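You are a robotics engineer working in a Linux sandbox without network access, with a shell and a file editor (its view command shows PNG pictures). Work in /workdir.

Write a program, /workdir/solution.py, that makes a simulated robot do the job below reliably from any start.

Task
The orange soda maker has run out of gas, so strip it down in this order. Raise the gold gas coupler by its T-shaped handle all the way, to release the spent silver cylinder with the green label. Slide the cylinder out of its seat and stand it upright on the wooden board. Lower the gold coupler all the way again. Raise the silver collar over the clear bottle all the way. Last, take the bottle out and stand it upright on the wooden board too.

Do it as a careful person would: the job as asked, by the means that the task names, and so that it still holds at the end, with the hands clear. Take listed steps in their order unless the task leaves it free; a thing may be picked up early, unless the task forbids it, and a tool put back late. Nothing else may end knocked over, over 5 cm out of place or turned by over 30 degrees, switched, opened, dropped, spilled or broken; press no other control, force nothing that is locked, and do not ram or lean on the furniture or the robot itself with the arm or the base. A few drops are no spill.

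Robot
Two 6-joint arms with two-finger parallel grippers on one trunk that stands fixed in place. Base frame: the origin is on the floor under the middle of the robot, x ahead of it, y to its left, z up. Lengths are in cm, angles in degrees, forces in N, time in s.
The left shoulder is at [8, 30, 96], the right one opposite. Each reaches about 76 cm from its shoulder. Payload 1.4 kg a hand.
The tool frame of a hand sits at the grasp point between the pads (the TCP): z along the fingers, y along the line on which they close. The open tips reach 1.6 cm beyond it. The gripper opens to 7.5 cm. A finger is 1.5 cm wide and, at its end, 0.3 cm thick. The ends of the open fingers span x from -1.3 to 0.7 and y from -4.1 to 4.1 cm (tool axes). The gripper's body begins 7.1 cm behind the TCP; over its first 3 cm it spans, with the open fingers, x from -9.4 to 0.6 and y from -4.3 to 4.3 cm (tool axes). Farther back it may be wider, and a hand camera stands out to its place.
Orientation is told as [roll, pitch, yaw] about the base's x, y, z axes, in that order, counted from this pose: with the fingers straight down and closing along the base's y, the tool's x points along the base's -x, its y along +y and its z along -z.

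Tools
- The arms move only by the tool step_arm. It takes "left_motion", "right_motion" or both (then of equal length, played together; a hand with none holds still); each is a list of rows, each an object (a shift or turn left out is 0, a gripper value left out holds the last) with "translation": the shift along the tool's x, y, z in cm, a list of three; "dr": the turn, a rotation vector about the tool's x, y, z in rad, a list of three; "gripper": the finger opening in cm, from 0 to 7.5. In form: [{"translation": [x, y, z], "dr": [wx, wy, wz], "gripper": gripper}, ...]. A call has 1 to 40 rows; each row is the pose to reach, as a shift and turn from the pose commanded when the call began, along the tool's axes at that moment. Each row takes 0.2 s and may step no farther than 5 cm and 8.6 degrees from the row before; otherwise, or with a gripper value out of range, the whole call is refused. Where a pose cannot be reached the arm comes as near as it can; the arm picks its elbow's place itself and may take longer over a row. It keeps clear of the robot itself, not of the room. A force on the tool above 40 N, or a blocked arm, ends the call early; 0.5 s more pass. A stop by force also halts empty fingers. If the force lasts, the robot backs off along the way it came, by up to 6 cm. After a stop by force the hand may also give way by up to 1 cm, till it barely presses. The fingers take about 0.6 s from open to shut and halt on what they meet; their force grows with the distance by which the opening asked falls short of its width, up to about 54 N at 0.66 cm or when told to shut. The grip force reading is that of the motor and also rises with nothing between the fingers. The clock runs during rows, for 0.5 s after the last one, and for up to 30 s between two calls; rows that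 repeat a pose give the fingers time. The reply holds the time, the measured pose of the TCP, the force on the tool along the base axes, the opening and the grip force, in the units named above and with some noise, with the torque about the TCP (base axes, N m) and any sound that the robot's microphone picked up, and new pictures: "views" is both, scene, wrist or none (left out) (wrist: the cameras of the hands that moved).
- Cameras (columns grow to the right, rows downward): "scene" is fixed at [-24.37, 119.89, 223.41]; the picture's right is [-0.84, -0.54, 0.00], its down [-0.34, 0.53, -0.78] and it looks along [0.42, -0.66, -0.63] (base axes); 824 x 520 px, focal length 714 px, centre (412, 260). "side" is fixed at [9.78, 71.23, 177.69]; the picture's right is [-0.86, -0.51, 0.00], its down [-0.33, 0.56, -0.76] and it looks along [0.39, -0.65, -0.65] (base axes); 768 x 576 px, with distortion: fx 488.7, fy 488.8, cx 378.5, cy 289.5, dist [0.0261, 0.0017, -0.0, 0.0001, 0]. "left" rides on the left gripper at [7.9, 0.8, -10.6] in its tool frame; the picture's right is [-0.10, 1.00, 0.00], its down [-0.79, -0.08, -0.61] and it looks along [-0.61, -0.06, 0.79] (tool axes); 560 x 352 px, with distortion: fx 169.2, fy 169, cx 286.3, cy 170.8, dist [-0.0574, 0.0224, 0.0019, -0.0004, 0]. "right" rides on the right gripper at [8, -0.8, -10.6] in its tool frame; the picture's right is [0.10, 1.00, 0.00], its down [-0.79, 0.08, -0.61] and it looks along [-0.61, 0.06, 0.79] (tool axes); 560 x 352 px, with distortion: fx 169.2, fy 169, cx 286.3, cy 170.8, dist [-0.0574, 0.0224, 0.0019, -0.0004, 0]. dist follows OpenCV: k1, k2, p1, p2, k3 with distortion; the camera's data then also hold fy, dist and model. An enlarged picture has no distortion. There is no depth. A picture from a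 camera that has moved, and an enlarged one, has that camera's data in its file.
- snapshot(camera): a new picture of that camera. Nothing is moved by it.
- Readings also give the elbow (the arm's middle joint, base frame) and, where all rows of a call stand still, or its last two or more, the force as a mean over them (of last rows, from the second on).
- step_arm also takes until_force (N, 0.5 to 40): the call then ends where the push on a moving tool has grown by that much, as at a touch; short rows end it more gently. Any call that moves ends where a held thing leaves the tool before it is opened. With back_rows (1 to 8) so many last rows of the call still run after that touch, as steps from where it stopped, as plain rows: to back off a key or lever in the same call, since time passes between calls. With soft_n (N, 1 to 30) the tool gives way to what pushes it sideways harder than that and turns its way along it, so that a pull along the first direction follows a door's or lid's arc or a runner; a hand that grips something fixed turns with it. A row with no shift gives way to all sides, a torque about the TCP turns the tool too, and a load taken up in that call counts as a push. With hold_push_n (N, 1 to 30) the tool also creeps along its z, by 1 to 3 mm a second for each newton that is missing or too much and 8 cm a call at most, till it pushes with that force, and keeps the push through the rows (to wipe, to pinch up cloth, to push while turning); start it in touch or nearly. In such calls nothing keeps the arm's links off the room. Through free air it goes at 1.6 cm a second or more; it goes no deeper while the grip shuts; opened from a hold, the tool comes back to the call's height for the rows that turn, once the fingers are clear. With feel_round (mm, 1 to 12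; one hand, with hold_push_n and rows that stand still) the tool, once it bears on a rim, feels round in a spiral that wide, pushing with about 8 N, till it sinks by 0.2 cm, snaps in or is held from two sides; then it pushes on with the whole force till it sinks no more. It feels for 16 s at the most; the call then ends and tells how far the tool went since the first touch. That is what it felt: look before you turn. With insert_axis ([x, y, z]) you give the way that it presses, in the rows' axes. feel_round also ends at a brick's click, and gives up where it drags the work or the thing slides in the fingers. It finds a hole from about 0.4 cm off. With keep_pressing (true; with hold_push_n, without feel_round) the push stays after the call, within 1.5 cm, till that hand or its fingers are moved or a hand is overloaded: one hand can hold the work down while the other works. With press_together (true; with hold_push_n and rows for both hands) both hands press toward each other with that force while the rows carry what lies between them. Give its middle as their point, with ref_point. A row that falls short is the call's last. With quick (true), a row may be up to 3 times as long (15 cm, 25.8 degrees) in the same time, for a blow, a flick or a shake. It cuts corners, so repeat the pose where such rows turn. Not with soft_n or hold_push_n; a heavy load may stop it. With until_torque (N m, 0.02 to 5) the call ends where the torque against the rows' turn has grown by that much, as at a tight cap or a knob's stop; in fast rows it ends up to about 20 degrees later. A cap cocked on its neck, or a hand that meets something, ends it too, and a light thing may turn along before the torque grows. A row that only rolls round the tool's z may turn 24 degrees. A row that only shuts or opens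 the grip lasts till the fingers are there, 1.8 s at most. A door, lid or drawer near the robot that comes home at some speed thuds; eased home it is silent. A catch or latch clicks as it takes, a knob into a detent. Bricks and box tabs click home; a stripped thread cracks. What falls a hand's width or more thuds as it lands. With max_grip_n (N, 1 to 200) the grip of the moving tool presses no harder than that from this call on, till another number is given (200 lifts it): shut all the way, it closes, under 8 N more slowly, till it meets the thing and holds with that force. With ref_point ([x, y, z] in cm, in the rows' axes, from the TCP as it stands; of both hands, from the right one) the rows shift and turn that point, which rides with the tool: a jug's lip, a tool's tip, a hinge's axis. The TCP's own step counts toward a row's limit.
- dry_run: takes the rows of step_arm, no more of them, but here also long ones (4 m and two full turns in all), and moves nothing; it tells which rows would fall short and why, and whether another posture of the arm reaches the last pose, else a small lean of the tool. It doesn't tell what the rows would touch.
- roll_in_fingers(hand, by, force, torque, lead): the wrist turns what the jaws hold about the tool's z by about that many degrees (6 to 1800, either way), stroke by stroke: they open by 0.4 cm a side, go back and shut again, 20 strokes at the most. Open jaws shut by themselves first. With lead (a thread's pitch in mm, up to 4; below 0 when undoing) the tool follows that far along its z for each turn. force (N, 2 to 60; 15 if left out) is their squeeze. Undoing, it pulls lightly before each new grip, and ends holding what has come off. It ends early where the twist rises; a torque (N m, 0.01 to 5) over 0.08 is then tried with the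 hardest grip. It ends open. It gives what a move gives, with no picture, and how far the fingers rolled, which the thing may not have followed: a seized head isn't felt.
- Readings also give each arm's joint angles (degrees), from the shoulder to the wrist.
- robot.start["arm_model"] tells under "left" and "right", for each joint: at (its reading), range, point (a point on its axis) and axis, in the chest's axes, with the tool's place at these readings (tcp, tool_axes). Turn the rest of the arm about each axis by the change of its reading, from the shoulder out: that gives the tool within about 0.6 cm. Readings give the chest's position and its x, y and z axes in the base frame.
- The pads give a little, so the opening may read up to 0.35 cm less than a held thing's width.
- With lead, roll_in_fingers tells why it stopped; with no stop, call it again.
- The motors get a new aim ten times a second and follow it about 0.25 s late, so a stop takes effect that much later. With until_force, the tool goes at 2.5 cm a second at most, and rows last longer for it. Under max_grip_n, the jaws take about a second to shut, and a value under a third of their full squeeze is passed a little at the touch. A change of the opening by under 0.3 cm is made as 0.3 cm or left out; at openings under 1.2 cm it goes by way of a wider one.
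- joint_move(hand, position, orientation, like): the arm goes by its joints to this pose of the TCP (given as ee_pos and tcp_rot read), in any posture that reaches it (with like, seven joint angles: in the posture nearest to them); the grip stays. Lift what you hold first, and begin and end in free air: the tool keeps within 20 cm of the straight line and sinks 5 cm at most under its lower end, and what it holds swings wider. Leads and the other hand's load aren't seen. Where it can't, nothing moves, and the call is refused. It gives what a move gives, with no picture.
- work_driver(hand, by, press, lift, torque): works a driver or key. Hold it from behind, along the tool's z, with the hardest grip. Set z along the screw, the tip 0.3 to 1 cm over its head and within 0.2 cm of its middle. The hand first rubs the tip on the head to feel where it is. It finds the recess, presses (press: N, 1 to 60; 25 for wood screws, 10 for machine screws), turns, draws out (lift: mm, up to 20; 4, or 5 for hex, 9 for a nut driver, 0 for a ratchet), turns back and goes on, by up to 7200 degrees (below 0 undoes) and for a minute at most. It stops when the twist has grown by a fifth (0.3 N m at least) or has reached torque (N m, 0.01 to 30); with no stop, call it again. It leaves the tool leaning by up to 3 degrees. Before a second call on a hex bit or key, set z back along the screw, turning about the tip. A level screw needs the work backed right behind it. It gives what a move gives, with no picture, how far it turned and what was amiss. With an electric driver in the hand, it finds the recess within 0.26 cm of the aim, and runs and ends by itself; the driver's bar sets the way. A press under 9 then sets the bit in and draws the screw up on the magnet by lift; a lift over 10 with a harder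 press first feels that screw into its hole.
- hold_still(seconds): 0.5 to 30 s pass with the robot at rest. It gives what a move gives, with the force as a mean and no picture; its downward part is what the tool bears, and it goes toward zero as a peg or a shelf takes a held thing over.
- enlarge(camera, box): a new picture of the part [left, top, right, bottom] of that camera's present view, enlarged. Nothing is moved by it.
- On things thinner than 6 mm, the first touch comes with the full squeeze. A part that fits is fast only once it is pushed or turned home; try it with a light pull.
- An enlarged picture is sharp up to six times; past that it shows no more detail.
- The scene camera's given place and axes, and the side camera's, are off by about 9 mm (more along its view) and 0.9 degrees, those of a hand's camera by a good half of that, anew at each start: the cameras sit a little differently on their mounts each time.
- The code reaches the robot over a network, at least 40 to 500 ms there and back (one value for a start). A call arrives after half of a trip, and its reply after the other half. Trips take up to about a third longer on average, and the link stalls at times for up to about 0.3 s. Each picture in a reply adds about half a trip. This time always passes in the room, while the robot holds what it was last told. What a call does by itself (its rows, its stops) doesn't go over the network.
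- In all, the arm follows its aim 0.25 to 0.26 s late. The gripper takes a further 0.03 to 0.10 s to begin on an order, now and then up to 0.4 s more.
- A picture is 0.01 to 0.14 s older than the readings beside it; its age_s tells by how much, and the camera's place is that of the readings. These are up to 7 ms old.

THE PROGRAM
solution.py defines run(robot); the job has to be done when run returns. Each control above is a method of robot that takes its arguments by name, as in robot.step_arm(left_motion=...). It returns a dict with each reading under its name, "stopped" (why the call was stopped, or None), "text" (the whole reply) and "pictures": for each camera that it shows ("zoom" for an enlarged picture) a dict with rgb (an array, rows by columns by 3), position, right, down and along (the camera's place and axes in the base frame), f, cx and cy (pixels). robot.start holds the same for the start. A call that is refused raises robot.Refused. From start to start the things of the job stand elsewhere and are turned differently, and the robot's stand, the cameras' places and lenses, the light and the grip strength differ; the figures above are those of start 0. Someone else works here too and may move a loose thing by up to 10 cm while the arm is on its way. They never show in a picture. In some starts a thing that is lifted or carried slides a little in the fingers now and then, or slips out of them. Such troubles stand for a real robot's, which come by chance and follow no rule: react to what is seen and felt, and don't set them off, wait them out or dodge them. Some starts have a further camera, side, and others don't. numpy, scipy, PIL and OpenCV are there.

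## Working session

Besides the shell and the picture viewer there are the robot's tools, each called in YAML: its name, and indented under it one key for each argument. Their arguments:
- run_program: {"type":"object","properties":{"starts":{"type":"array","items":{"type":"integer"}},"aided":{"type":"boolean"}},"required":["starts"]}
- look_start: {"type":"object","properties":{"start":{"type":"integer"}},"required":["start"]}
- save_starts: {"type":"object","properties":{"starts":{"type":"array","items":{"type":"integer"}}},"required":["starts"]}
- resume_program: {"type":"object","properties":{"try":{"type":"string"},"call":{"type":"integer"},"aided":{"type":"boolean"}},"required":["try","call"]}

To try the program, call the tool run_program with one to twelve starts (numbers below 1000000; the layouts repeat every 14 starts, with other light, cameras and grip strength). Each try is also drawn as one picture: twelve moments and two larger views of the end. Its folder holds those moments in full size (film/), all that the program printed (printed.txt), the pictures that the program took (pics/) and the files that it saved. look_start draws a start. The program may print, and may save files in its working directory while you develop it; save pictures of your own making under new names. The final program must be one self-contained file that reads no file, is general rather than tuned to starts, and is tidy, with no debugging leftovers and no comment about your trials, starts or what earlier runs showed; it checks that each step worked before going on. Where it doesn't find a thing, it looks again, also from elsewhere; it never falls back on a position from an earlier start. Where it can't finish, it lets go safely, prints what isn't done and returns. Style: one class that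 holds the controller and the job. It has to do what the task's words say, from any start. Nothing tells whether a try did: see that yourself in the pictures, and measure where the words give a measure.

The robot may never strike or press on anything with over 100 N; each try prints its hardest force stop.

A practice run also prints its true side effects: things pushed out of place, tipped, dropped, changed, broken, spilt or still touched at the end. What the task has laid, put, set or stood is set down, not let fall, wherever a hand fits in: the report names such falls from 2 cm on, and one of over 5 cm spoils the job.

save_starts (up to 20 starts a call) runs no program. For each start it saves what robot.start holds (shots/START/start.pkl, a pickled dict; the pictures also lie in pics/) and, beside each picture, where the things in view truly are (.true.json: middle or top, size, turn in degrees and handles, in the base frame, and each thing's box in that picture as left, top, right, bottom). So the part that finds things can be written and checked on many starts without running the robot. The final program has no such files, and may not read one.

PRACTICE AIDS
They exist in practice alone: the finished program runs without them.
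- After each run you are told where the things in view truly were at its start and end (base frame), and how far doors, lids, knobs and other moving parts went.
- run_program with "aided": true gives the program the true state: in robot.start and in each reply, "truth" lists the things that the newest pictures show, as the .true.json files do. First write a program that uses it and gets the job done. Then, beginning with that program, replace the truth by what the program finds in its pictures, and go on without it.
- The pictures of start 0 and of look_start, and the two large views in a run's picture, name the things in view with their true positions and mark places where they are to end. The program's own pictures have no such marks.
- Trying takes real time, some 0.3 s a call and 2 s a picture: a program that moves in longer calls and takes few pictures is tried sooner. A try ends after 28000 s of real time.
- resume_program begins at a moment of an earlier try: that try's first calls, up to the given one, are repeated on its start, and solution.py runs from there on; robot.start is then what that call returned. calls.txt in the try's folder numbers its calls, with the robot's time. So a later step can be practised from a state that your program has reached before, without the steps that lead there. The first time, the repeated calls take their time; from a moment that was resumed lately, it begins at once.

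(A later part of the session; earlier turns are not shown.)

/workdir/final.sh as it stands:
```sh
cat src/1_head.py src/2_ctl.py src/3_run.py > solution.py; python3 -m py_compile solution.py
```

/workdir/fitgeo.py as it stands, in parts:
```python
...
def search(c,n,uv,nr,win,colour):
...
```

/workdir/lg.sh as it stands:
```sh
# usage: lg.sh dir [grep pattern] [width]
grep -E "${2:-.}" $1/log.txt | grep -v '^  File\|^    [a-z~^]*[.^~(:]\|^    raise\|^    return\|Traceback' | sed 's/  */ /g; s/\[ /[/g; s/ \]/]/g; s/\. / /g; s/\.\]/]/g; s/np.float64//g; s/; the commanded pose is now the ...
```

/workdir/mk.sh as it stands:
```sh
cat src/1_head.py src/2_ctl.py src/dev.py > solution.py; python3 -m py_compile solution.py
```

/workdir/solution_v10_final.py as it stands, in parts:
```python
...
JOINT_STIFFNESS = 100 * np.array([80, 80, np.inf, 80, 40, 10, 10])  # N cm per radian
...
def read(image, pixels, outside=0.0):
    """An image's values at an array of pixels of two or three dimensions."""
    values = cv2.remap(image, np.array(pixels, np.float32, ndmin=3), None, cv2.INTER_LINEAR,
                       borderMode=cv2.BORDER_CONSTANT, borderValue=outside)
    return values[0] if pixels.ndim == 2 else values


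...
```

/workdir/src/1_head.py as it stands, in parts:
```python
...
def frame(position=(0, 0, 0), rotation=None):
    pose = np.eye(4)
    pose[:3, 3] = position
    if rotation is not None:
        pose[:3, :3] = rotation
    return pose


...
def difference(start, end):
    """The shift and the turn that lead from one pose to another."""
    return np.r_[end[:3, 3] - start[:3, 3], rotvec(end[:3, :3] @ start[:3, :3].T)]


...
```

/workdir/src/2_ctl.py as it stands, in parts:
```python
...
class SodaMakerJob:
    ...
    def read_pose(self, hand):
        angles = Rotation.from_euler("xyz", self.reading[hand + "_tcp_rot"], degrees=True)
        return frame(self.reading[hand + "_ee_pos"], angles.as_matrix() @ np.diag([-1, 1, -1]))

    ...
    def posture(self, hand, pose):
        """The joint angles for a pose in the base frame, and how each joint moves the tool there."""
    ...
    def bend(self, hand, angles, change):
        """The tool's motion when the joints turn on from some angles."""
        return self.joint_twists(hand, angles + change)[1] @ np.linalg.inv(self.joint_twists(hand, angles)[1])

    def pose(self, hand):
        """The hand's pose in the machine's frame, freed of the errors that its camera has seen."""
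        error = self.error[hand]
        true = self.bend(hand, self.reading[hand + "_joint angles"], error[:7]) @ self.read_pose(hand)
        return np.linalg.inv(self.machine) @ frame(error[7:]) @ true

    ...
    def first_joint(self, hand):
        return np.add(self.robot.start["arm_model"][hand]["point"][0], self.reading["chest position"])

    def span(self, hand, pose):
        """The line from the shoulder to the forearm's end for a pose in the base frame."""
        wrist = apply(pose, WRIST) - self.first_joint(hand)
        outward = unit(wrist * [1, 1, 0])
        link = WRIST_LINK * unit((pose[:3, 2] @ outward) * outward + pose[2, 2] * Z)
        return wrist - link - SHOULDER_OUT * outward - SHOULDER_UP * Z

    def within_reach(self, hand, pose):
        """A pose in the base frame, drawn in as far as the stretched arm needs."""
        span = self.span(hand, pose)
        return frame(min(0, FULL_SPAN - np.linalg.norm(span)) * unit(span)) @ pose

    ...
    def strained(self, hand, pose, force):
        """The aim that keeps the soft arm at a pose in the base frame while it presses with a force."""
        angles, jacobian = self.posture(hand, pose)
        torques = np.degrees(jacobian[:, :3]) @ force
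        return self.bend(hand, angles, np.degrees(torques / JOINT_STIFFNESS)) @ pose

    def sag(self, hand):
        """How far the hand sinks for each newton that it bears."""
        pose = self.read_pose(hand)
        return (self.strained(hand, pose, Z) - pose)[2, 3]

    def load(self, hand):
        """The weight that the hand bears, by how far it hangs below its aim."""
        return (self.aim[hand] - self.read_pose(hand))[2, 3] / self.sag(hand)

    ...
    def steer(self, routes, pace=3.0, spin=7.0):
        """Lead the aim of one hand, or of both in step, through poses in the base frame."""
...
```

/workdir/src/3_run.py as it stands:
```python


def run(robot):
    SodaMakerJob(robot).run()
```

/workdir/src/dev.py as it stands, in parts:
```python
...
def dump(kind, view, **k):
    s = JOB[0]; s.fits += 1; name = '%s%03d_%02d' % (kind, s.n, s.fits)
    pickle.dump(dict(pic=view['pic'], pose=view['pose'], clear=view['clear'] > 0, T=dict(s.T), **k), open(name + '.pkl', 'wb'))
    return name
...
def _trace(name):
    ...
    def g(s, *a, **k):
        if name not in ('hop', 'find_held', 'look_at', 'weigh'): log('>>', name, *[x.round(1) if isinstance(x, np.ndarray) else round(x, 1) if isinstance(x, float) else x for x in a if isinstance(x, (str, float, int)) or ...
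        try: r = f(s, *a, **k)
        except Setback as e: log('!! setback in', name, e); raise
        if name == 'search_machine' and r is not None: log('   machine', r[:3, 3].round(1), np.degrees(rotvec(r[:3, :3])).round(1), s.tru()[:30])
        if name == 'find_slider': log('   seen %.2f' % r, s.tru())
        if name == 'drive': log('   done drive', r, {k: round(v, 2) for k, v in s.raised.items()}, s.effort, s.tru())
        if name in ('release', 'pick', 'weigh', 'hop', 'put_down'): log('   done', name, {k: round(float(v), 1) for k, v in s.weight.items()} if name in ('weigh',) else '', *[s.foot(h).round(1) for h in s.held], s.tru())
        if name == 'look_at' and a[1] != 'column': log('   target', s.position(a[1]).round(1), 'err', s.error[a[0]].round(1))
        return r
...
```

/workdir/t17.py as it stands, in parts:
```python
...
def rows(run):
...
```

```bash
cd /workdir && sh final.sh; python3 rep.py runs/060*; sh lg.sh runs/060_start2010 . 190 | awk '/drive left collar/{f=1} f' | head -60
```

```text
060_start1026 2camL 24N w12.2/2.1 rel[-11.3,6.7,-0.] rel[0.2,40.2,2.2] 24N FAIL33N SETBACK(move_slider the collar stopped short) 33N SETBACK(move_slider the collar stopped short) 33N w12.2/2.4 rel[-6.9,26.4,2.2] | moved [-0.3  1.9] yaw 4 | low ['144:0.51', '051:0.52', '020:0.53'] | touch []
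060_start106 2camR 24N w12.6/2.1 rel[-11.2,6.9,-0.] rel[-1.4,38.5,2.2] 24N 30N w12.6/2.5 rel[-7.5,24.6,2.2] | moved [0.5 1.4] yaw -2 | low ['193:0.44', '049:0.51', '200:0.54'] | touch []
060_start2010 2camO 21N w13.0/2.1 rel[-11.4,6.5,-0.] rel[-3.8,38.8,2.2] 21N FAIL33N SETBACK(move_slider the collar stopped short) 36N w13.0/2.1 SETBACK(stand_bottle stopped in row 6 (left hand): the) w13.0/2.5 rel[-7.8,24.4,2.2] | moved [1.2 3.7] yaw 1 | low ['269:0.53', '019:0.54', '127:0.54'] | touch ['grasp:col@16:0.5']
>> drive left collar 4.5 right @147
148 287s l n12 [0.2 13.4 25.3] [-52 1 90] lag [-0 1.1 2.8] F[4 -2 0] w1.19 | m[64.4 -13.8]t0 y-8 cp -0.0 col 4.47 cyl[-3.8 38.4 2.2]t0 bot[0 6.2 1.7]t0
148 287s r n12 [-3 -2 12.2] [0 0 -1] lag [-0.5 -1.2 -3.6] F[-4 1 3] w5.28 | m[64.4 -13.8]t0 y-8 cp -0.0 col 4.47 cyl[-3.8 38.4 2.2]t0 bot[0 6.2 1.7]t0
149 290s l n11 [0.2 13.4 25.3] [-52 1 90] lag [0 1.1 2.9] F[3 -1 0] w1.19 | m[64.4 -13.8]t0 y-8 cp -0.0 col 4.47 cyl[-3.8 38.4 2.2]t0 bot[-0.1 6.2 1.7]t0
149 290s r n11 [-3 -2 12.3] [0 -1 -1] lag [-0.5 -1.2 -3.6] F[-2 2 1] w5.28 | m[64.4 -13.8]t0 y-8 cp -0.0 col 4.47 cyl[-3.8 38.4 2.2]t0 bot[-0.1 6.2 1.7]t0
150 293s l n11 [0.1 13.4 25.4] [-52 1 90] lag [0 1 2.9] F[10 -4 0] w1.19 | m[64.4 -13.7]t0 y-8 cp -0.0 col 4.46 cyl[-3.8 38.3 2.2]t0 bot[-0.1 6.2 1.7]t0
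150 293s r n11 [-3 -1.9 12.2] [0 -1 -1] lag [-0.5 -1.2 -3.6] F[-6 -1 1] w5.28 | m[64.4 -13.7]t0 y-8 cp -0.0 col 4.46 cyl[-3.8 38.3 2.2]t0 bot[-0.1 6.2 1.7]t0
151 296s l n11 [0.3 13.6 25.4] [-51 2 90] lag [-0.1 0.8 2.9] F[-7 0 -4] w1.19 | m[64.6 -13.6]t1 y-8 cp -0.0 col 4.45 cyl[-4 38.2 2.1]t0 bot[-0.2 6.1 1.6]t1
151 296s r n11 [-2.9 -1.8 12.3] [0 -2 -1] lag [-0.6 -1.3 -3.7] F[-5 0 1] w5.28 | m[64.6 -13.6]t1 y-8 cp -0.0 col 4.45 cyl[-4 38.2 2.1]t0 bot[-0.2 6.1 1.6]t1
152 300s l n17 [0.2 13.7 25.4] [-51 2 90] lag [-0.1 0.8 2.9] F[-5 1 -2] w1.19 | m[64.6 -13.6]t0 y-8 cp -0.0 col 4.44 cyl[-4 38.2 2.1]t0 bot[-0.1 6.3 1.6]t0
152 300s r n17 [-2.9 -1.8 12.3] [0 -2 -1] lag [-0.6 -1.4 -3.7] F[1 2 -1] w5.28 | m[64.6 -13.6]t0 y-8 cp -0.0 col 4.44 cyl[-4 38.2 2.1]t0 bot[-0.1 6.3 1.6]t0
153 305s l n19 [0.3 13.8 25.5] [-51 2 89] lag [-0.1 0.7 2.9] F[3 -1 0] w1.22 | m[64.6 -13.5]t1 y-8 cp -0.0 col 4.43 cyl[-3.9 38.1 2.1]t0 bot[-0.1 6.3 1.6]t1
153 305s r n19 [-2.9 -1.7 12.3] [0 -2 -1] lag [-0.7 -1.5 -3.7] F[-1 0 0] w5.28 | m[64.6 -13.5]t1 y-8 cp -0.0 col 4.43 cyl[-3.9 38.1 2.1]t0 bot[-0.1 6.3 1.6]t1
154 307s l n19 [-0.3 14.2 25.9] [-51 5 89] lag [0.4 0.2 2.5] F[-14 3 -9] w1.32 !! stopped in row 10 (left hand): the arm was blocked | m[64.4 -13.1]t1 y-7 cp -0.0 col 4.16 cyl[-3 37.8 2]t0 b
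154 307s r n19 [-3.1 -1.3 12.4] [1 -6 0] lag [-0.6 -1.9 -3.8] F[-4 1 3] w5.31 !! stopped in row 10 (left hand): the arm was blocked | m[64.4 -13.1]t1 y-7 cp -0.0 col 4.16 cyl[-3 37.8 2]t0 bo
155 310s l n20 [-0.9 14.4 26] [-51 5 89] lag [0.9 -0.1 2.9] F[-10 2 -6] w1.32 !! stopped in row 10 (left hand): the arm was blocked | m[64.2 -12.7]t1 y-6 cp -0.0 col 4.12 cyl[-2.1 37.5 2.1]t
155 310s r n20 [-3.3 -1.1 12.4] [2 -5 0] lag [-0.4 -2.1 -3.7] F[-5 0 2] w5.31 !! stopped in row 10 (left hand): the arm was blocked | m[64.2 -12.7]t1 y-6 cp -0.0 col 4.12 cyl[-2.1 37.5 2.1]t
156 313s l n20 [-1.8 15.1 26.5] [-49 5 89] lag [1.7 -0.9 2.5] F[-21 9 -13] w1.32 !! stopped in row 9 (left hand): the arm was blocked | m[63.8 -12.1]t0 y-4 cp -0.0 col 3.55 cyl[-0.4 37 2.1]t
156 313s r n20 [-3.7 -0.6 12.2] [4 -5 0] lag [-0.1 -2.7 -3.6] F[-10 -2 4] w5.31 !! stopped in row 9 (left hand): the arm was blocked | m[63.8 -12.1]t0 y-4 cp -0.0 col 3.55 cyl[-0.4 37 2.1]t0
157 315s l n20 [-0.7 14.8 27.1] [-51 5 90] lag [0.7 -0.5 2.3] F[-4 0 -5] w1.29 !! stopped in row 10 (left hand): the arm was blocked | m[64.7 -12.3]t1 y-5 cp -0.0 col 3.28 cyl[-1.9 37.1 1.9]
157 315s r n20 [-2.9 -0.6 12.4] [3 -5 1] lag [-0.9 -2.6 -3.8] F[-2 0 4] w5.31 !! stopped in row 10 (left hand): the arm was blocked | m[64.7 -12.3]t1 y-5 cp -0.0 col 3.28 cyl[-1.9 37.1 1.9]t
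158 318s l n27 [-1.8 15.2 27] [-50 5 90] lag [1.6 -1 3.1] F[-18 7 -13] w1.32 !! stopped in row 10 (left hand): the arm was blocked | m[64 -12]t1 y-3 cp -0.0 col 3.27 cyl[0.1 36.9 2]t0 bot[-0
158 318s r n27 [-3.4 -0.4 12.3] [5 -5 0] lag [-0.3 -2.8 -3.7] F[-10 -2 4] w5.31 !! stopped in row 10 (left hand): the arm was blocked | m[64 -12]t1 y-3 cp -0.0 col 3.27 cyl[0.1 36.9 2]t0 bot
159 321s l n28 [-1.2 15 27.3] [-50 6 90] lag [1.1 -0.7 2.6] F[-24 10 -14] w1.32 !! stopped in row 11 (left hand): the arm was blocked | m[64.4 -12.1]t2 y-4 cp -0.0 col 3.27 cyl[-1 36.9 1.8]t
159 321s r n28 [-3.1 -0.4 12.6] [4 -5 1] lag [-0.7 -2.8 -3.9] F[-9 -1 4] w5.31 !! stopped in row 11 (left hand): the arm was blocked | m[64.4 -12.1]t2 y-4 cp -0.0 col 3.27 cyl[-1 36.9 1.8]t0
160 324s l n28 [-1.1 15 27.3] [-51 5 90] lag [1 -0.6 3] F[-18 6 -12] w1.29 !! stopped in row 11 (left hand): the arm was blocked | m[64.5 -12.1]t2 y-4 cp -0.0 col 3.26 cyl[-1.1 36.9 1.8]t0 b
160 324s r n28 [-2.9 -0.4 12.5] [4 -5 1] lag [-0.9 -2.8 -3.8] F[-9 -2 2] w5.28 !! stopped in row 11 (left hand): the arm was blocked | m[64.5 -12.1]t2 y-4 cp -0.0 col 3.26 cyl[-1.1 36.9 1.8]
161 326s l n28 [-1.7 15.2 27.3] [-50 5 90] lag [1.6 -1 3] F[-19 9 -13] w1.32 !! stopped in row 11 (left hand): the arm was blocked | m[64.2 -11.9]t1 y-3 cp -0.0 col 3.25 cyl[-0.1 36.7 1.9]t0
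161 326s r n28 [-3.3 -0.3 12.5] [5 -5 1] lag [-0.5 -2.9 -3.8] F[-10 -1 4] w5.31 !! stopped in row 11 (left hand): the arm was blocked | m[64.2 -11.9]t1 y-3 cp -0.0 col 3.25 cyl[-0.1 36.7 1.9
162 329s l n28 [-1.1 14.9 27.4] [-52 5 90] lag [1 -0.5 2.8] F[-16 5 -11] w1.29 !! stopped in row 11 (left hand): the arm was blocked | m[64.5 -12.2]t2 y-4 cp -0.0 col 3.24 cyl[-1.1 37 1.8]t0
162 329s r n28 [-3 -0.5 12.5] [4 -5 1] lag [-0.8 -2.7 -3.8] F[-8 -2 3] w5.28 !! stopped in row 11 (left hand): the arm was blocked | m[64.5 -12.2]t2 y-4 cp -0.0 col 3.24 cyl[-1.1 37 1.8]t0 b
163 332s l n28 [-1.2 15.1 27.4] [-50 6 90] lag [1 -0.8 2.9] F[-1 -1 -6] w1.29 !! stopped in row 11 (left hand): the arm was blocked | m[64.7 -12]t2 y-3 cp -0.0 col 3.15 cyl[-0.6 36.8 1.8]t0 
163 332s r n28 [-2.9 -0.3 12.5] [4 -5 1] lag [-0.9 -2.9 -3.9] F[-4 0 1] w5.28 !! stopped in row 11 (left hand): the arm was blocked | m[64.7 -12]t2 y-3 cp -0.0 col 3.15 cyl[-0.6 36.8 1.8]t0 
164 335s l n28 [-1.6 15.3 27.5] [-50 6 90] lag [1.4 -1.1 2.9] F[-8 1 -8] w1.32 !! stopped in row 11 (left hand): the arm was blocked | m[64.5 -11.8]t1 y-3 cp -0.0 col 3.03 cyl[-0.4 36.6 1.9]
164 335s r n28 [-3 -0.2 12.5] [5 -6 1] lag [-0.8 -3 -3.8] F[-6 0 3] w5.28 !! stopped in row 11 (left hand): the arm was blocked | m[64.5 -11.8]t1 y-3 cp -0.0 col 3.03 cyl[-0.4 36.6 1.9]t0 bo
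165 338s l n28 [-2.1 15.5 27.9] [-49 6 90] lag [1.9 -1.3 2.5] F[-21 7 -15] w1.32 !! stopped in row 11 (left hand): the arm was blocked | m[64.1 -11.6]t2 y-2 cp -0.0 col 2.73 cyl[0.6 36.4 1.8
165 338s r n28 [-3.3 -0 12.5] [6 -6 1] lag [-0.5 -3.2 -3.8] F[-12 -2 4] w5.31 !! stopped in row 11 (left hand): the arm was blocked | m[64.1 -11.6]t2 y-2 cp -0.0 col 2.73 cyl[0.6 36.4 1.8]t0
166 341s l n28 [-0.7 14.7 28.2] [-52 5 90] lag [0.5 -0.3 2.6] F[-5 2 -5] w1.25 !! stopped in row 11 (left hand): the arm was blocked | m[64.9 -12.5]t2 y-5 cp -0.0 col 2.72 cyl[-2.2 37.3 1.7]
166 341s r n28 [-2.7 -0.6 12.7] [3 -5 2] lag [-1.1 -2.6 -4] F[-4 0 2] w5.31 !! stopped in row 11 (left hand): the arm was blocked | m[64.9 -12.5]t2 y-5 cp -0.0 col 2.72 cyl[-2.2 37.3 1.7]t0 
167 344s l n28 [-1.6 15.1 27.6] [-50 6 90] lag [1.4 -0.8 3.5] F[-18 6 -13] w1.32 !! stopped in row 10 (left hand): the arm was blocked | m[64.3 -12.1]t1 y-3 cp -0.0 col 2.71 cyl[-0.2 36.9 1.
167 344s r n28 [-3.1 -0.5 12.4] [5 -6 0] lag [-0.7 -2.7 -3.7] F[-5 0 3] w5.31 !! stopped in row 10 (left hand): the arm was blocked | m[64.3 -12.1]t1 y-3 cp -0.0 col 2.71 cyl[-0.2 36.9 1.9]t
168 346s l n28 [-1.7 15.2 27.8] [-50 5 90] lag [1.5 -0.9 2.8] F[-26 10 -15] w1.29 !! stopped in row 11 (left hand): the arm was blocked | m[64.2 -12.1]t1 y-3 cp -0.0 col 2.71 cyl[-0.1 36.9 1
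168 346s r n28 [-3.3 -0.5 12.4] [4 -6 1] lag [-0.5 -2.7 -3.7] F[-9 -1 2] w5.31 !! stopped in row 11 (left hand): the arm was blocked | m[64.2 -12.1]t1 y-3 cp -0.0 col 2.71 cyl[-0.1 36.9 1.9]
169 349s l n28 [-1 14.8 27.9] [-51 5 90] lag [0.9 -0.4 2.8] F[-18 6 -12] w1.29 !! stopped in row 11 (left hand): the arm was blocked | m[64.6 -12.5]t2 y-4 cp -0.0 col 2.7 cyl[-1.2 37.3 1.8]t
169 349s r n28 [-2.9 -0.7 12.5] [4 -5 1] lag [-0.9 -2.5 -3.8] F[-10 -1 4] w5.28 !! stopped in row 11 (left hand): the arm was blocked | m[64.6 -12.5]t2 y-4 cp -0.0 col 2.7 cyl[-1.2 37.3 1.8]
170 352s l n28 [-0.8 14.9 27.8] [-51 5 90] lag [0.7 -0.6 3] F[-9 3 -8] w1.29 !! stopped in row 11 (left hand): the arm was blocked | m[64.8 -12.4]t1 y-4 cp -0.0 col 2.69 cyl[-1.4 37.2 1.9]t0
170 352s r n28 [-2.7 -0.6 12.5] [3 -4 1] lag [-1.1 -2.6 -3.8] F[-3 -1 2] w5.28 !! stopped in row 11 (left hand): the arm was blocked | m[64.8 -12.4]t1 y-4 cp -0.0 col 2.69 cyl[-1.4 37.2 1.9]
171 355s l n27 [-1.5 15.1 27.5] [-50 6 90] lag [1.4 -0.8 3.2] F[-14 4 -9] w1.32 !! stopped in row 10 (left hand): the arm was blocked | m[64.4 -12.2]t1 y-3 cp -0.0 col 2.68 cyl[-0.3 37 2]t0 
171 355s r n27 [-3 -0.6 12.3] [4 -6 0] lag [-0.7 -2.6 -3.6] F[-6 0 3] w5.31 !! stopped in row 10 (left hand): the arm was blocked | m[64.4 -12.2]t1 y-3 cp -0.0 col 2.68 cyl[-0.3 37 2]t0 bot[
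172 356s l n1 [-1.2 14.9 27.5] [-51 5 90] lag [-0.3 0.3 0] F[0 1 -2] w1.29 | m[64.7 -12.3]t1 y-4 cp -0.0 col 2.68 cyl[-1.3 37.1 2]t0 bot[-0 6.2 1.8]t1
172 356s r n1 [-2.9 -0.6 12.4] [4 -5 0] lag [-0.2 0.1 -0.2] F[-2 0 0] w5.28 | m[64.7 -12.3]t1 y-4 cp -0.0 col 2.68 cyl[-1.3 37.1 2]t0 bot[-0 6.2 1.8]t1
173 356s l n1 [-1.2 14.9 27.5] [-51 5 90] lag [-0.3 0.3 0.4] F[-6 3 -7] w1.29 | m[64.7 -12.3]t1 y-4 cp -0.0 col 2.68 cyl[-1.3 37.1 2]t0 bot[-0 6.2 1.8]t1
 done drive False {'coupler': 0.0, 'collar': (2.34)} {'coupler': 21.0, 'collar': 33.0} | m[64.7 -12.3]t1 y-4 cp -0.0 col 2.68 cyl[-1.3 37.1 2]t0 bot[-0 6.2 1.8]t1
174 358s l n1 [-1 15.1 27.8] [-50 5 90] lag [-0.6 0.1 0.2] F[-6 2 -4] w3.00 | m[64.6 -12.2]t0 y-4 cp -0.0 col 2.68 cyl[-1.2 37 2.2]t0 bot[0.1 6.1 1.5]t0
175 360s l n8 [-10.1 20.7 29.2] [-49 4 91] lag [-0.6 0.4 -0.4] F[7 -3 3] w3.00 | m[64.6 -12.2]t0 y-4 cp -0.0 col 2.66 cyl[-1.2 37 2.2]t0 bot[0.1 6.1 1.5]t0
176 361s r n1 [-2.9 -1.2 11.8] [2 -4 0] lag [-0.1 0.6 0.4] F[-2 0 0] w7.19 | m[64.6 -12.2]t0 y-4 cp -0.0 col 2.66 cyl[-1.2 37 2.2]t0 bot[0.1 6.1 1.5]t0
177 363s r n8 [-13.5 -1.5 12.5] [2 -3 0] lag [-0.5 0.5 0.7] F[5 2 -1] w7.19 | m[64.6 -12.3]t0 y-4 cp -0.0 col 2.66 cyl[-1.2 37.1 2.2]t0 bot[0.1 6.1 1.5]t0
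178 369s r n26 [-48 -55.8 10.8] [-77 57 -9] lag [2.2 -2 -1] F[1 1 0] w7.19 | m[64.6 -12.3]t0 y-4 cp -0.0 col 2.66 cyl[-1.2 37.1 2.2]t0 bot[0.1 6.1 1.5]t0
!! setback in move_slider the collar stopped short
180 377s l n32 [-62.3 68.6 8.3] [85 58 -7] lag [-0.2 1.9 2.5] F[0 -1 0] w3.00 | m[64.6 -12.3]t0 y-4 cp -0.0 col 2.66 cyl[-1.2 37.1 2.2]t0 bot[0.1 6.1 1.5]t0
```

```bash
cd /workdir && python3 - <<'EOF'
d=open('src/dev.py').read()
if 'state%03d' not in d:
    d=d.replace('''        try: r = f(s, *a, **k)
''','''        if name == 'drive': pickle.dump(dict({k: v for k, v in s.__dict__.items() if k not in ('robot', 'reading')}, reading={k: v for k, v in s.reading.items() if k != 'pictures'}, start={k: v for k, v in s.robot.start.items() if k != 'pictures'}, T=s.T, args=a), open('state%03d.pkl' % s.n, 'wb'))
        try: r = f(s, *a, **k)
''')
    open('src/dev.py','w').write(d)
EOF
sh mk.sh; sh lg.sh runs/060_start1026 . 170 | awk '/drive left collar/{f=1} f' | grep -v ' r n' | sed 's/ cp.*col / col /; s/cyl.*//; s/stopped in//; s/(left hand): the arm was//' | head -34
```

```text
>> drive left collar 4.5 right @155
156 327s l n12 [0.3 13.2 25.2] [-59 0 90] lag [-0 1 2.6] F[8 -2 1] w1.18 | m[67.3 -5.9]t0 y-4 col 4.5 
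157 330s l n11 [0.3 13.3 25.2] [-59 0 90] lag [0 1 2.7] F[10 -3 2] w1.18 | m[67.3 -5.8]t0 y-4 col 4.49 
158 333s l n11 [0.4 13.3 25.3] [-59 0 90] lag [-0.1 0.9 2.7] F[4 -2 0] w1.18 | m[67.4 -5.8]t0 y-4 col 4.49 
159 336s l n11 [0.4 13.5 25.3] [-59 0 89] lag [-0.1 0.8 2.7] F[6 -1 0] w1.18 | m[67.5 -5.6]t0 y-4 col 4.48 
160 339s l n11 [0.5 13.5 25.3] [-58 0 90] lag [-0.2 0.8 2.7] F[9 -2 1] w1.18 | m[67.5 -5.6]t0 y-4 col 4.47 
161 344s l n19 [0.4 13.6 25.4] [-59 0 90] lag [-0.2 0.7 2.6] F[3 -1 1] w1.18 | m[67.5 -5.5]t0 y-4 col 4.26 
162 347s l n19 [0.1 13.7 25.5] [-58 3 89] lag [0.2 0.5 2.6] F[-13 1 -9] w1.28 !!  row 11  blocked | m[67.3 -5.4]t1 y-3 col 4.25 
163 350s l n20 [-0.8 14 25.6] [-58 4 89] lag [1.1 0.1 2.6] F[-20 2 -11] w1.28 !!  row 10  blocked | m[66.7 -5.1]t0 y-2 col 4.21 
164 353s l n20 [-0.5 14.3 25.9] [-58 4 89] lag [0.8 -0.1 2.5] F[-9 1 -6] w1.28 !!  row 11  blocked | m[67.1 -4.7]t0 y-2 col 4.07
165 355s l n20 [-1.2 14.9 26.7] [-58 4 89] lag [1.4 -0.7 1.8] F[-12 2 -7] w1.28 !!  row 10  blocked | m[66.8 -4.1]t0 y0 col 3.14
166 358s l n20 [-1.3 14.8 27.1] [-58 4 89] lag [1.5 -0.6 2.3] F[-20 3 -9] w1.28 !!  row 9  blocked | m[66.7 -4.2]t1 y0 col 3.13 
167 361s l n21 [-1.1 14.9 27] [-58 3 89] lag [1.2 -0.7 2.8] F[-23 5 -13] w1.28 !!  row 10  blocked | m[66.9 -4.2]t1 y0 col 3.13 
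168 363s l n21 [-0.4 14.6 27.1] [-59 3 89] lag [0.6 -0.4 2.6] F[-6 1 -5] w1.25 !!  row 10  blocked | m[67.5 -4.4]t1 y-1 col 3.12
169 366s l n20 [-1.5 15.1 26.9] [-57 3 89] lag [1.6 -0.9 2.9] F[-25 5 -14] w1.28 !!  row 9  blocked | m[66.8 -4]t1 y1 col 3.11 c
170 369s l n21 [-0.4 14.6 27.2] [-60 3 89] lag [0.6 -0.4 2.4] F[-7 -1 -5] w1.25 !!  row 10  blocked | m[67.4 -4.5]t1 y-1 col 3.1
171 371s l n20 [-1.2 14.9 26.9] [-57 3 89] lag [1.3 -0.7 2.9] F[-19 2 -9] w1.28 !!  row 9  blocked | m[67 -4.2]t1 y0 col 3.09 cy
172 374s l n20 [-1 15 27.1] [-58 4 89] lag [1.1 -0.8 2.5] F[-17 2 -9] w1.28 !!  row 9  blocked | m[67.1 -4.1]t1 y0 col 3.08 
173 377s l n21 [-0.6 14.7 27.3] [-59 3 89] lag [0.7 -0.5 2.5] F[-4 -1 -3] w1.25 !!  row 10  blocked | m[67.4 -4.4]t1 y-1 col 3.0
174 379s l n21 [-1.1 14.9 27.1] [-58 4 89] lag [1.2 -0.8 2.9] F[-11 0 -6] w1.28 !!  row 10  blocked | m[67.1 -4.2]t1 y0 col 3.07
175 382s l n21 [-1.6 15.2 27.1] [-57 4 89] lag [1.7 -1.1 2.7] F[-26 4 -13] w1.28 !!  row 10  blocked | m[66.7 -3.9]t1 y1 col 3.0
176 385s l n21 [-0.4 14.6 27.3] [-59 3 89] lag [0.6 -0.3 2.5] F[-6 -1 -4] w1.25 !!  row 10  blocked | m[67.5 -4.6]t1 y-1 col 3.0
177 387s l n20 [-0.6 14.7 27.1] [-58 3 89] lag [0.7 -0.5 2.9] F[-8 1 -6] w1.25 !!  row 8  blocked | m[67.4 -4.5]t1 y-1 col 3.04 
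178 390s l n20 [-1.8 15.1 26.9] [-57 3 89] lag [1.9 -1 2.8] F[-28 5 -13] w1.28 !!  row 9  blocked | m[66.6 -4.1]t0 y1 col 3.04 c
179 392s l n21 [-0.5 14.6 27.1] [-59 3 89] lag [0.7 -0.4 2.5] F[-27 5 -13] w1.28 !!  row 10  blocked | m[67.4 -4.7]t1 y-1 col 3.
180 394s l n1 [0.2 13.9 27.1] [-60 3 89] lag [-0.7 0.7 -0] F[4 0 0] w1.22 | m[67.8 -5.1]t1 y-2 col 3.03 
181 394s l n1 [0.2 13.9 27.1] [-60 3 89] lag [-0.7 0.7 0.4] F[-5 2 -5] w1.22 | m[67.9 -5.1]t1 y-2 col 3.03 
 done drive False {'coupler': 0.0, 'collar': (1.98)} {'coupler': 24.0, 'collar': 33.0} | m[67.9 -5.1]t1 y-2 col 3.03 
182 396s l n1 [0.5 14.2 27.6] [-59 2 90] lag [-1 0.4 -0.1] F[-3 1 -3] w3.04 | m[67.7 -5]t0 y-2 col 3.03 
183 398s l n8 [-8.5 20.3 28.5] [-58 1 91] lag [-1.2 0.4 -0.5] F[8 -1 2] w3.01 | m[67.7 -5]t0 y-2 col 3.01 
!! setback in move_slider the collar stopped short
188 416s l n31 [-57.4 64.6 7.1] [75 58 -6] lag [-1.6 1.8 3] F[0 -2 0] w3.01 | m[67.7 -5]t0 y-2 col 3.01 
>> survey @189
 fit190_58 share 0.76 moved [0.3 0.9 0] [0 0 2.1] 0.2s
```

run_program:
  starts: [2010,1026]
  aided: true

```text
start 2010: the program ran to its end; ended at 727 s after 359 calls; force stops 1, the hardest at 40 N; side effects: none; picture: runs/061_start2010/film.png
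truly, at the start (base frame, cm): gas coupler middle [60.7, -22.5, 121.3], slid to -0.0 (shut 0.0, open 5.2); gas cylinder middle [63.0, -22.5, 106.2], turned 180.0 degrees; wooden board middle [60.6, 20.7, 92.1], turned -90.0 degrees; soda maker collar middle [63.0, -6.6, 116.6], slid to 4.5 (shut 0.0, open 4.5); soda bottle middle [63.0, -7.8, 103.8], turned 180.0 degrees; milk jug middle [65.3, 47.1, 96.0], turned -80.0 degrees; dish cloth middle [58.2, -58.2, 91.1], its own corners [[48.8, -48.4, 91.1], [48.3, -67.1, 91.1], [67.1, -67.7, 91.1], [67.6, -49.1, 91.1]], 100% lying open; cutlery drawer middle [70.7, 18.0, 77.1], slid to 0.0 (shut 0.0, open 41.0); soda maker middle [63.0, -14.0, 109.5], turned 180.0 degrees; candle drawer middle [70.4, -47.0, 76.9], slid to 0.0 (shut 0.0, open 41.0); ice drawer middle [73.0, -48.0, 95.5], slid to 0.0 (shut 0.0, open 14.0); ice button middle [67.5, -42.0, 113.0], slid to -0.0 (shut 0.0, open 0.2); wrapping drawer middle [70.7, 18.0, 61.2], slid to 0.0 (shut 0.0, open 41.0)
truly, at the end (base frame, cm): gas coupler middle [62.3, -17.8, 121.3], slid to -0.0 (shut 0.0, open 5.2); gas cylinder middle [65.5, 31.7, 106.8], turned -175.0 degrees; wooden board middle [60.5, 21.6, 92.1], turned -89.0 degrees; soda maker collar middle [64.3, -1.8, 121.1], slid to 0.01 (shut 0.0, open 4.5); soda bottle middle [57.3, 15.6, 104.4], turned 172.0 degrees
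truly, parts that move: gas coupler slides from 0 (shut) to 52 (open) mm: -0 at the start, -0 to 52 on the way, -0 at the end; soda maker collar slides from 0 (shut) to 45 (open) mm: 45 at the start, -0 to 45 on the way, 0.1 at the end; cutlery drawer slides from 0 (shut) to 410 (open) mm: 0 at the start, 0 to 0 on the way, 0 at the end; candle drawer slides from 0 (shut) to 410 (open) mm: 0 at the start, 0 to 0 on the way, 0 at the end; ice drawer slides from 0 (shut) to 140 (open) mm: 0 at the start, 0 to 0 on the way, 0 at the end; ice button slides from 0 (shut) to 2 (open) mm: -0 at the start, -0 to -0 on the way, -0 at the end; wrapping drawer slides from 0 (shut) to 410 (open) mm: 0 at the start, 0 to 0 on the way, 0 at the end; fizz button slides from 0 (shut) to 2 (open) mm: -0 at the start, -0 to -0 on the way, -0 at the end
Setback: the collar stopped short
Setback: the collar stopped short
Setback: stopped in row 12 (left hand): the held thing left the tool; the commanded pose is now the measured one
The soda maker is stripped down.

start 1026: the program ran to its end; ended at 583 s after 270 calls; force stops 5, the hardest at 40 N; side effects: none; picture: runs/061_start1026/film.png
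truly, at the start (base frame, cm): gas coupler middle [65.7, -12.5, 121.3], slid to -0.0 (shut 0.0, open 5.2); gas cylinder middle [68.0, -12.5, 106.2], turned 180.0 degrees; wooden board middle [67.7, 29.8, 92.1], turned 179.0 degrees; soda maker collar middle [68.0, 3.4, 116.6], slid to 4.5 (shut 0.0, open 4.5); soda bottle middle [68.0, 2.2, 103.8], turned 180.0 degrees; dish cloth middle [63.2, -48.2, 91.1], its own corners [[53.8, -38.4, 91.1], [53.3, -57.1, 91.1], [72.1, -57.7, 91.1], [72.6, -39.1, 91.1]], 100% lying open; cutlery drawer middle [75.7, 28.0, 77.1], slid to 0.0 (shut 0.0, open 41.0); candle drawer middle [75.4, -37.0, 76.9], slid to 0.0 (shut 0.0, open 41.0); ice drawer middle [78.0, -38.0, 95.5], slid to 0.0 (shut 0.0, open 14.0); ice button middle [72.5, -32.0, 113.0], slid to -0.0 (shut 0.0, open 0.2); milk jug middle [70.3, 57.1, 96.0], turned -80.0 degrees; soda maker middle [68.0, -4.0, 109.5], turned 180.0 degrees
truly, at the end (base frame, cm): gas coupler middle [65.2, -9.7, 121.3], slid to -0.0 (shut 0.0, open 5.2); gas cylinder middle [70.3, 34.1, 106.8], turned -159.0 degrees; wooden board middle [67.7, 29.8, 92.1], turned 179.0 degrees; soda maker collar middle [66.9, 6.3, 121.1], slid to 0.01 (shut 0.0, open 4.5); soda bottle middle [57.9, 24.1, 104.4], turned -180.0 degrees
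truly, parts that move: gas coupler slides from 0 (shut) to 52 (open) mm: -0 at the start, -0 to 52 on the way, -0 at the end; soda maker collar slides from 0 (shut) to 45 (open) mm: 45 at the start, 0 to 45 on the way, 0.1 at the end; cutlery drawer slides from 0 (shut) to 410 (open) mm: 0 at the start, 0 to 0 on the way, 0 at the end; candle drawer slides from 0 (shut) to 410 (open) mm: 0 at the start, 0 to 0 on the way, 0 at the end; ice drawer slides from 0 (shut) to 140 (open) mm: 0 at the start, 0 to 0 on the way, 0 at the end; ice button slides from 0 (shut) to 2 (open) mm: -0 at the start, -0 to -0 on the way, -0 at the end; fizz button slides from 0 (shut) to 2 (open) mm: -0 at the start, -0 to -0 on the way, -0 at the end; froth button slides from 0 (shut) to 2 (open) mm: -0 at the start, -0 to -0 on the way, -0 at the end
Setback: the collar stopped short
The soda maker is stripped down.
```

```bash
cd /workdir && sh final.sh; python3 rep.py runs/061*; ls runs/061*/state*
```

```text
061_start1026 2camL 24N w12.5/2.1 rel[-11.7,7.3,-0.] rel[-0.3,39.8,2.2] 24N 33N SETBACK(move_slider the collar stopped short) 33N w12.5/2.6 rel[-8.4,25.5,2.2] | moved [-0.8  2.9] yaw 2 | low ['054:0.51', '109:0.51', '256:0.52'] | touch []
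061_start2010 2camO 21N w12.8/2.1 rel[-11.5,6.3,-0.] rel[-5.1,37.6,2.2] 21N FAIL27N SETBACK(move_slider the collar stopped short) 36N SETBACK(move_slider the collar stopped short) 36N SETBACK(stand_cylinder stopped in row 12 (left hand): ) rel[1.7,41.,2.2] w12.8/2.5 rel[-6.8,25.,2.2] | moved [1.5 4.7] yaw 1 | low ['345:0.51', '047:0.53', '126:0.54'] | touch ['grasp:col@17:0.8']
runs/061_start1026/state031.pkl
runs/061_start1026/state119.pkl
runs/061_start1026/state159.pkl
runs/061_start1026/state223.pkl
runs/061_start2010/state028.pkl
runs/061_start2010/state110.pkl
runs/061_start2010/state146.pkl
runs/061_start2010/state209.pkl
runs/061_start2010/state271.pkl
```

```bash
cd /workdir && cat > src/bench.py <<'EOF'


import pickle, traceback, sys
np.set_printoptions(precision=1, suppress=True, linewidth=190)
def bench(robot, path):
    S = pickle.load(open(path, 'rb'))
    class R:
        start = S['start']; Refused = robot.Refused
        def __getattr__(s, k): return getattr(robot, k)
    class J(SodaMakerJob):
        def step(s, rows, **o):
            r = super().step(rows, **o); s.last = r; s.rows = rows
            t = r.get('truth')
            if t: s.T.update({x['name']: x for x in (t if isinstance(t, list) else t['things'])})
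            return r
        def tru(s):
            m = s.T['soda maker']
            return 'm%s t%s y%d col %s cp %s' % (np.array(m['centre'])[:2], m['tilt'], m['yaw'] % 360 - 180, s.T['soda maker collar']['now'], s.T['gas coupler']['now'])
    job = J.__new__(J); job.__dict__.update({k: v for k, v in S.items() if k not in ('start', 'args')}); job.robot = R()
    job.reading.update({k: v for k, v in robot.start.items() if k != 'pictures'})
    return job, S['args']
EOF
cat > mkb.sh <<'EOF'
cat src/1_head.py src/2_ctl.py src/bench.py $1 > solution.py; python3 -m py_compile solution.py
EOF
cat > e1.py <<'EOF'
def run(robot):
    J, args = bench(robot, '/workdir/runs/061_start2010/state146.pkl')
    base = {h: J.read_pose(h) for h in J.SIDE}
    for h in base: print(h, base[h][:3, 3], np.array(J.reading[h + '_joint angles']), 'span %.1f sag %.2f' % (np.linalg.norm(J.span(h, base[h])), J.sag(h)), 'first', J.first_joint(h))
    lever = J.pose('left')[:3, 3] - [-2.5, -2.5, 0]; pull = J.machine[:3, :3] @ (lever / lever[2]); print('pull', pull.round(2) * 10)
    for F in (15, 21, 24, 27, 30, 36):
        a = J.strained('left', base['left'], F * pull); b = J.within_reach('left', a); d = difference(base['left'], b)
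        print(F, 'lag', d[:3], '%.1f' % np.linalg.norm(d[:3]), 'rot %.0f' % np.degrees(np.linalg.norm(d[3:])), 'span %.1f' % np.linalg.norm(J.span('left', a)), 'dq', J.posture('left', b)[0] - J.reading['left_joint angles'])
    def test(label, make, forces):
        routes = {'left': [make(f) for f in forces], 'right': [J.strained('right', base['right'], -min(f, 24 / J.sag('right') - 2) * pull - 2 * Z) for f in forces]}
        J.steer({h: [routes[h][0] if False else J.strained(h, base[h], (3 if h == 'left' else -3) * pull)] for h in base}); a0 = J.aim['left']
        try: J.steer(routes, pace=4.5, spin=8); print(label, 'whole', J.tru())
        except Setback as e:
            k = int(re.search(r'row (\d+)', str(e))[1]); r = J.rows['left'][k - 1]
            aim = a0 @ frame(r['translation'], Rotation.from_rotvec(r['dr']).as_matrix()); d = difference(J.read_pose('left'), aim)
            print(label, str(e)[:52], 'of', len(J.rows['left']), 'lag', d[:3], '%.1f' % np.linalg.norm(d[:3]), 'rot %.0f' % np.degrees(np.linalg.norm(d[3:])), 'dq', J.posture('left', aim)[0] - J.reading['left_joint angles'], J.tru())
            print('   ', [l[:400] for l in J.last['text'].split('\n') if not l.startswith(('time', 'left_', 'right_', 'chest', 'truth'))])
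    slow = [7, 11, 15, 18, *np.arange(19, 31, .7), 24, 18, 12, 7, 3]
    test('slow', lambda f: J.strained('left', base['left'], f * pull), slow)
    test('norot', lambda f: frame(J.strained('left', base['left'], f * pull)[:3, 3], base['left'][:3, :3]), slow)
EOF
sh mkb.sh e1.py
```

```text
(no output)
```

resume_program:
  try: "061_start2010"
  call: 146
  aided: true

```text
start 2010: the program ran to its end; ended at 291 s after 4 calls; force stops 1, the hardest at 40 N; side effects: soda maker is still touched; soda collar is still touched; picture: runs/062_start2010/film.png
truly, at the start (base frame, cm): gas coupler middle [60.7, -22.5, 121.3], slid to -0.0 (shut 0.0, open 5.2); gas cylinder middle [63.0, -22.5, 106.2], turned 180.0 degrees; wooden board middle [60.6, 20.7, 92.1], turned -90.0 degrees; soda maker collar middle [63.0, -6.6, 116.6], slid to 4.5 (shut 0.0, open 4.5); soda bottle middle [63.0, -7.8, 103.8], turned 180.0 degrees; milk jug middle [65.3, 47.1, 96.0], turned -80.0 degrees; dish cloth middle [58.2, -58.2, 91.1], its own corners [[48.8, -48.4, 91.1], [48.3, -67.1, 91.1], [67.1, -67.7, 91.1], [67.6, -49.1, 91.1]], 100% lying open; cutlery drawer middle [70.7, 18.0, 77.1], slid to 0.0 (shut 0.0, open 41.0); soda maker middle [63.0, -14.0, 109.5], turned 180.0 degrees; candle drawer middle [70.4, -47.0, 76.9], slid to 0.0 (shut 0.0, open 41.0); ice drawer middle [73.0, -48.0, 95.5], slid to 0.0 (shut 0.0, open 14.0); ice button middle [67.5, -42.0, 113.0], slid to -0.0 (shut 0.0, open 0.2); wrapping drawer middle [70.7, 18.0, 61.2], slid to 0.0 (shut 0.0, open 41.0)
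truly, at the end (base frame, cm): gas coupler middle [61.1, -20.2, 121.4], slid to -0.0 (shut 0.0, open 5.2); gas cylinder middle [66.1, 23.5, 106.8], turned -169.0 degrees; wooden board middle [60.6, 20.7, 92.1], turned -90.0 degrees; soda maker collar middle [64.8, -4.6, 116.9], slid to 4.45 (shut 0.0, open 4.5); soda bottle middle [64.4, -5.7, 104.0], turned 175.0 degrees; soda maker middle [64.0, -11.9, 109.7], turned 175.0 degrees; fizz button middle [64.8, -7.0, 128.4], slid to -0.0 (shut 0.0, open 0.2); old filter cartridge middle [83.0, -13.0, 116.9], turned -90.0 degrees; water filter middle [83.5, -13.0, 106.0], turned -90.0 degrees; ice button middle [67.5, -42.0, 113.0], slid to -0.0 (shut 0.0, open 0.2); new filter cartridge middle [89.0, -0.5, 96.7], turned -90.0 degrees; water jug middle [90.6, 6.2, 98.5], turned -70.0 degrees; ice drawer middle [73.0, -48.0, 95.5], slid to 0.0 (shut 0.0, open 14.0); ice maker middle [84.0, -48.0, 104.5], turned -90.0 degrees; cutlery drawer middle [70.7, 18.0, 77.1], slid to 0.0 (shut 0.0, open 41.0); candle drawer middle [70.4, -47.0, 76.9], slid to 0.0 (shut 0.0, open 41.0)
truly, parts that move: gas coupler slides from 0 (shut) to 52 (open) mm: -0 at the start, -0 to 52 on the way, -0 at the end; soda maker collar slides from 0 (shut) to 45 (open) mm: 45 at the start, 44.5 to 45 on the way, 44.5 at the end; cutlery drawer slides from 0 (shut) to 410 (open) mm: 0 at the start, 0 to 0 on the way, 0 at the end; candle drawer slides from 0 (shut) to 410 (open) mm: 0 at the start, 0 to 0 on the way, 0 at the end; ice drawer slides from 0 (shut) to 140 (open) mm: 0 at the start, 0 to 0 on the way, 0 at the end; ice button slides from 0 (shut) to 2 (open) mm: -0 at the start, -0 to -0 on the way, -0 at the end; wrapping drawer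 slides from 0 (shut) to 410 (open) mm: 0 at the start, 0 to 0 on the way, 0 at the end; fizz button slides from 0 (shut) to 2 (open) mm: -0 at the start, -0 to -0 on the way, -0 at the end
left [ 67.2  -1.6 116. ] [ 20.6  45.    0.   53.8  -5.8  47.3 -94.2] span 48.6 sag 0.98 first [ 6.  30.  91.9]
right [ 62.  -15.6 103.7] [ 22.7  24.3   0.  104.3 -34.9 121.4   4.1] span 36.3 sag 0.74 first [  6.  -30.   91.9]
pull [ 2.   5.9 10. ]
15 lag [-0.4  7.9 14.7] 16.7 rot 23 span 49.3 dq [-4.5 -7.2 -0.  -5.1 -4.9  7.6 -3.7]
21 lag [-1.9 11.2 20.4] 23.4 rot 32 span 49.5 dq [ -6.3 -10.   -0.   -7.2  -6.8  10.7  -5.2]
24 lag [-3.  12.9 23.2] 26.7 rot 37 span 49.7 dq [ -7.2 -11.5   0.   -8.2  -7.8  12.2  -5.9]
27 lag [-4.2 14.6 25.9] 30.0 rot 42 span 49.8 dq [ -8.2 -12.9  -0.   -9.2  -8.7  13.7  -6.7]
30 lag [-5.6 16.3 28.5] 33.3 rot 46 span 49.9 dq [ -9.1 -14.4  -0.  -10.3  -9.7  15.2  -7.4]
36 lag [-8.9 19.6 33.5] 39.8 rot 55 span 50.1 dq [-10.9 -17.2  -0.  -12.3 -11.7  18.3  -8.9]
slow stopped in row 16 (left hand): the arm was blocked;  of 33 lag [-3.3 12.6 24.1] 27.4 rot 41 dq [ -6.9 -10.9   0.   -6.8 -15.3  12.5  -4.3] m[ 64.3 -13.5] t1 y-8 col 4.45 cp -0.0
    ["left joints allow a turn about the tool's z of: [20.0, -50.0]", "right joints allow a turn about the tool's z of: [110.0, -110.0]", 'stops so far: 1', 'stopped in row 16 (left hand): the arm was blocked; the commanded pose is now the measured one']
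norot stopped in row 8 (left hand): the force on the tool  of 40 lag [-3.2  7.6 14.4] 16.6 rot 11 dq [ -6.5  -7.3   0.  -12.3   6.3  -2.1   5.7] m[ 64.  -11.9] t1 y-5 col 4.45 cp -0.0
    ["left joints allow a turn about the tool's z of: [20.0, -20.0]", "right joints allow a turn about the tool's z of: [110.0, -110.0]", 'stops so far: 2, the hardest at 40 N', 'stopped in row 8 (left hand): the force on the tool passed its limit at 40 N (the readings are from after the stop); the commanded pose is now the measured one']
```

```bash
cd /workdir && sh final.sh
```

```text
(no output)
```

```bash
cd /workdir && cat > e1.py <<'EOF'
def run(robot):
    J, args = bench(robot, '/workdir/runs/061_start2010/state146.pkl')
    base = {h: J.read_pose(h) for h in J.SIDE}
    print(J.robot.start['arm_model']['left']['range'])
    lever = J.pose('left')[:3, 3] - [-2.5, -2.5, 0]; pull0 = J.machine[:3, :3] @ (lever / lever[2])
    def strained(force, boost):
        angles, jac = J.posture('left', base['left'])
        return J.bend('left', angles, np.array(boost) * np.degrees(np.degrees(jac[:, :3]) @ force / JOINT_STIFFNESS)) @ base['left']
    def test(F, b5, slant=1.0, hold=4):
        pull = pull0 * [slant, slant, 1]; boost = [1, 1, 1, 1, b5, 1, 1]
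        forces = [*np.linspace(6, F, 6), *[F] * hold, *np.linspace(F, 3, 7)[1:]]
        routes = {'left': [strained(f * pull, boost) for f in forces], 'right': [J.strained('right', base['right'], -min(f, 24 / J.sag('right') - 2) * pull - 2 * Z) for f in forces]}
        J.steer({h: [J.strained(h, base[h], (3 if h == 'left' else -3) * pull)] for h in base}); a0 = J.aim['left']
        top = difference(base['left'], strained(F * pull, boost)); label = 'F%d b%.1f s%.1f top %.1f/%.0f' % (F, b5, slant, np.linalg.norm(top[:3]), np.degrees(np.linalg.norm(top[3:])))
        try: J.steer(routes, pace=4.9, spin=8.5); print(label, 'whole', 'q-q0', np.array(J.reading['left_joint angles']) - q0, J.tru())
        except Setback as e:
            k = int(re.search(r'row (\d+)', str(e))[1]); r = J.rows['left'][k - 1]
            aim = a0 @ frame(r['translation'], Rotation.from_rotvec(r['dr']).as_matrix()); d = difference(J.read_pose('left'), aim)
            print(label, str(e)[11:48], 'of', len(J.rows['left']), 'lag %.1f' % np.linalg.norm(d[:3]), 'rot %.0f' % np.degrees(np.linalg.norm(d[3:])), 'dq', J.posture('left', aim)[0] - J.reading['left_joint angles'], 'q-q0', np.array(J.reading['left_joint angles']) - q0, J.tru())
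    q0 = np.array(J.reading['left_joint angles'])
    for a in [(18, 1), (18, 1.7), (21, 1), (21, 1.5), (18, 2.4), (21, 2), (24, 1, .5), (24, 1.5, .5), (27, 1, .5), (27, 1.4, .5), (30, 1, .3)]: test(*a)
EOF
sh mkb.sh e1.py
```

```text
(no output)
```

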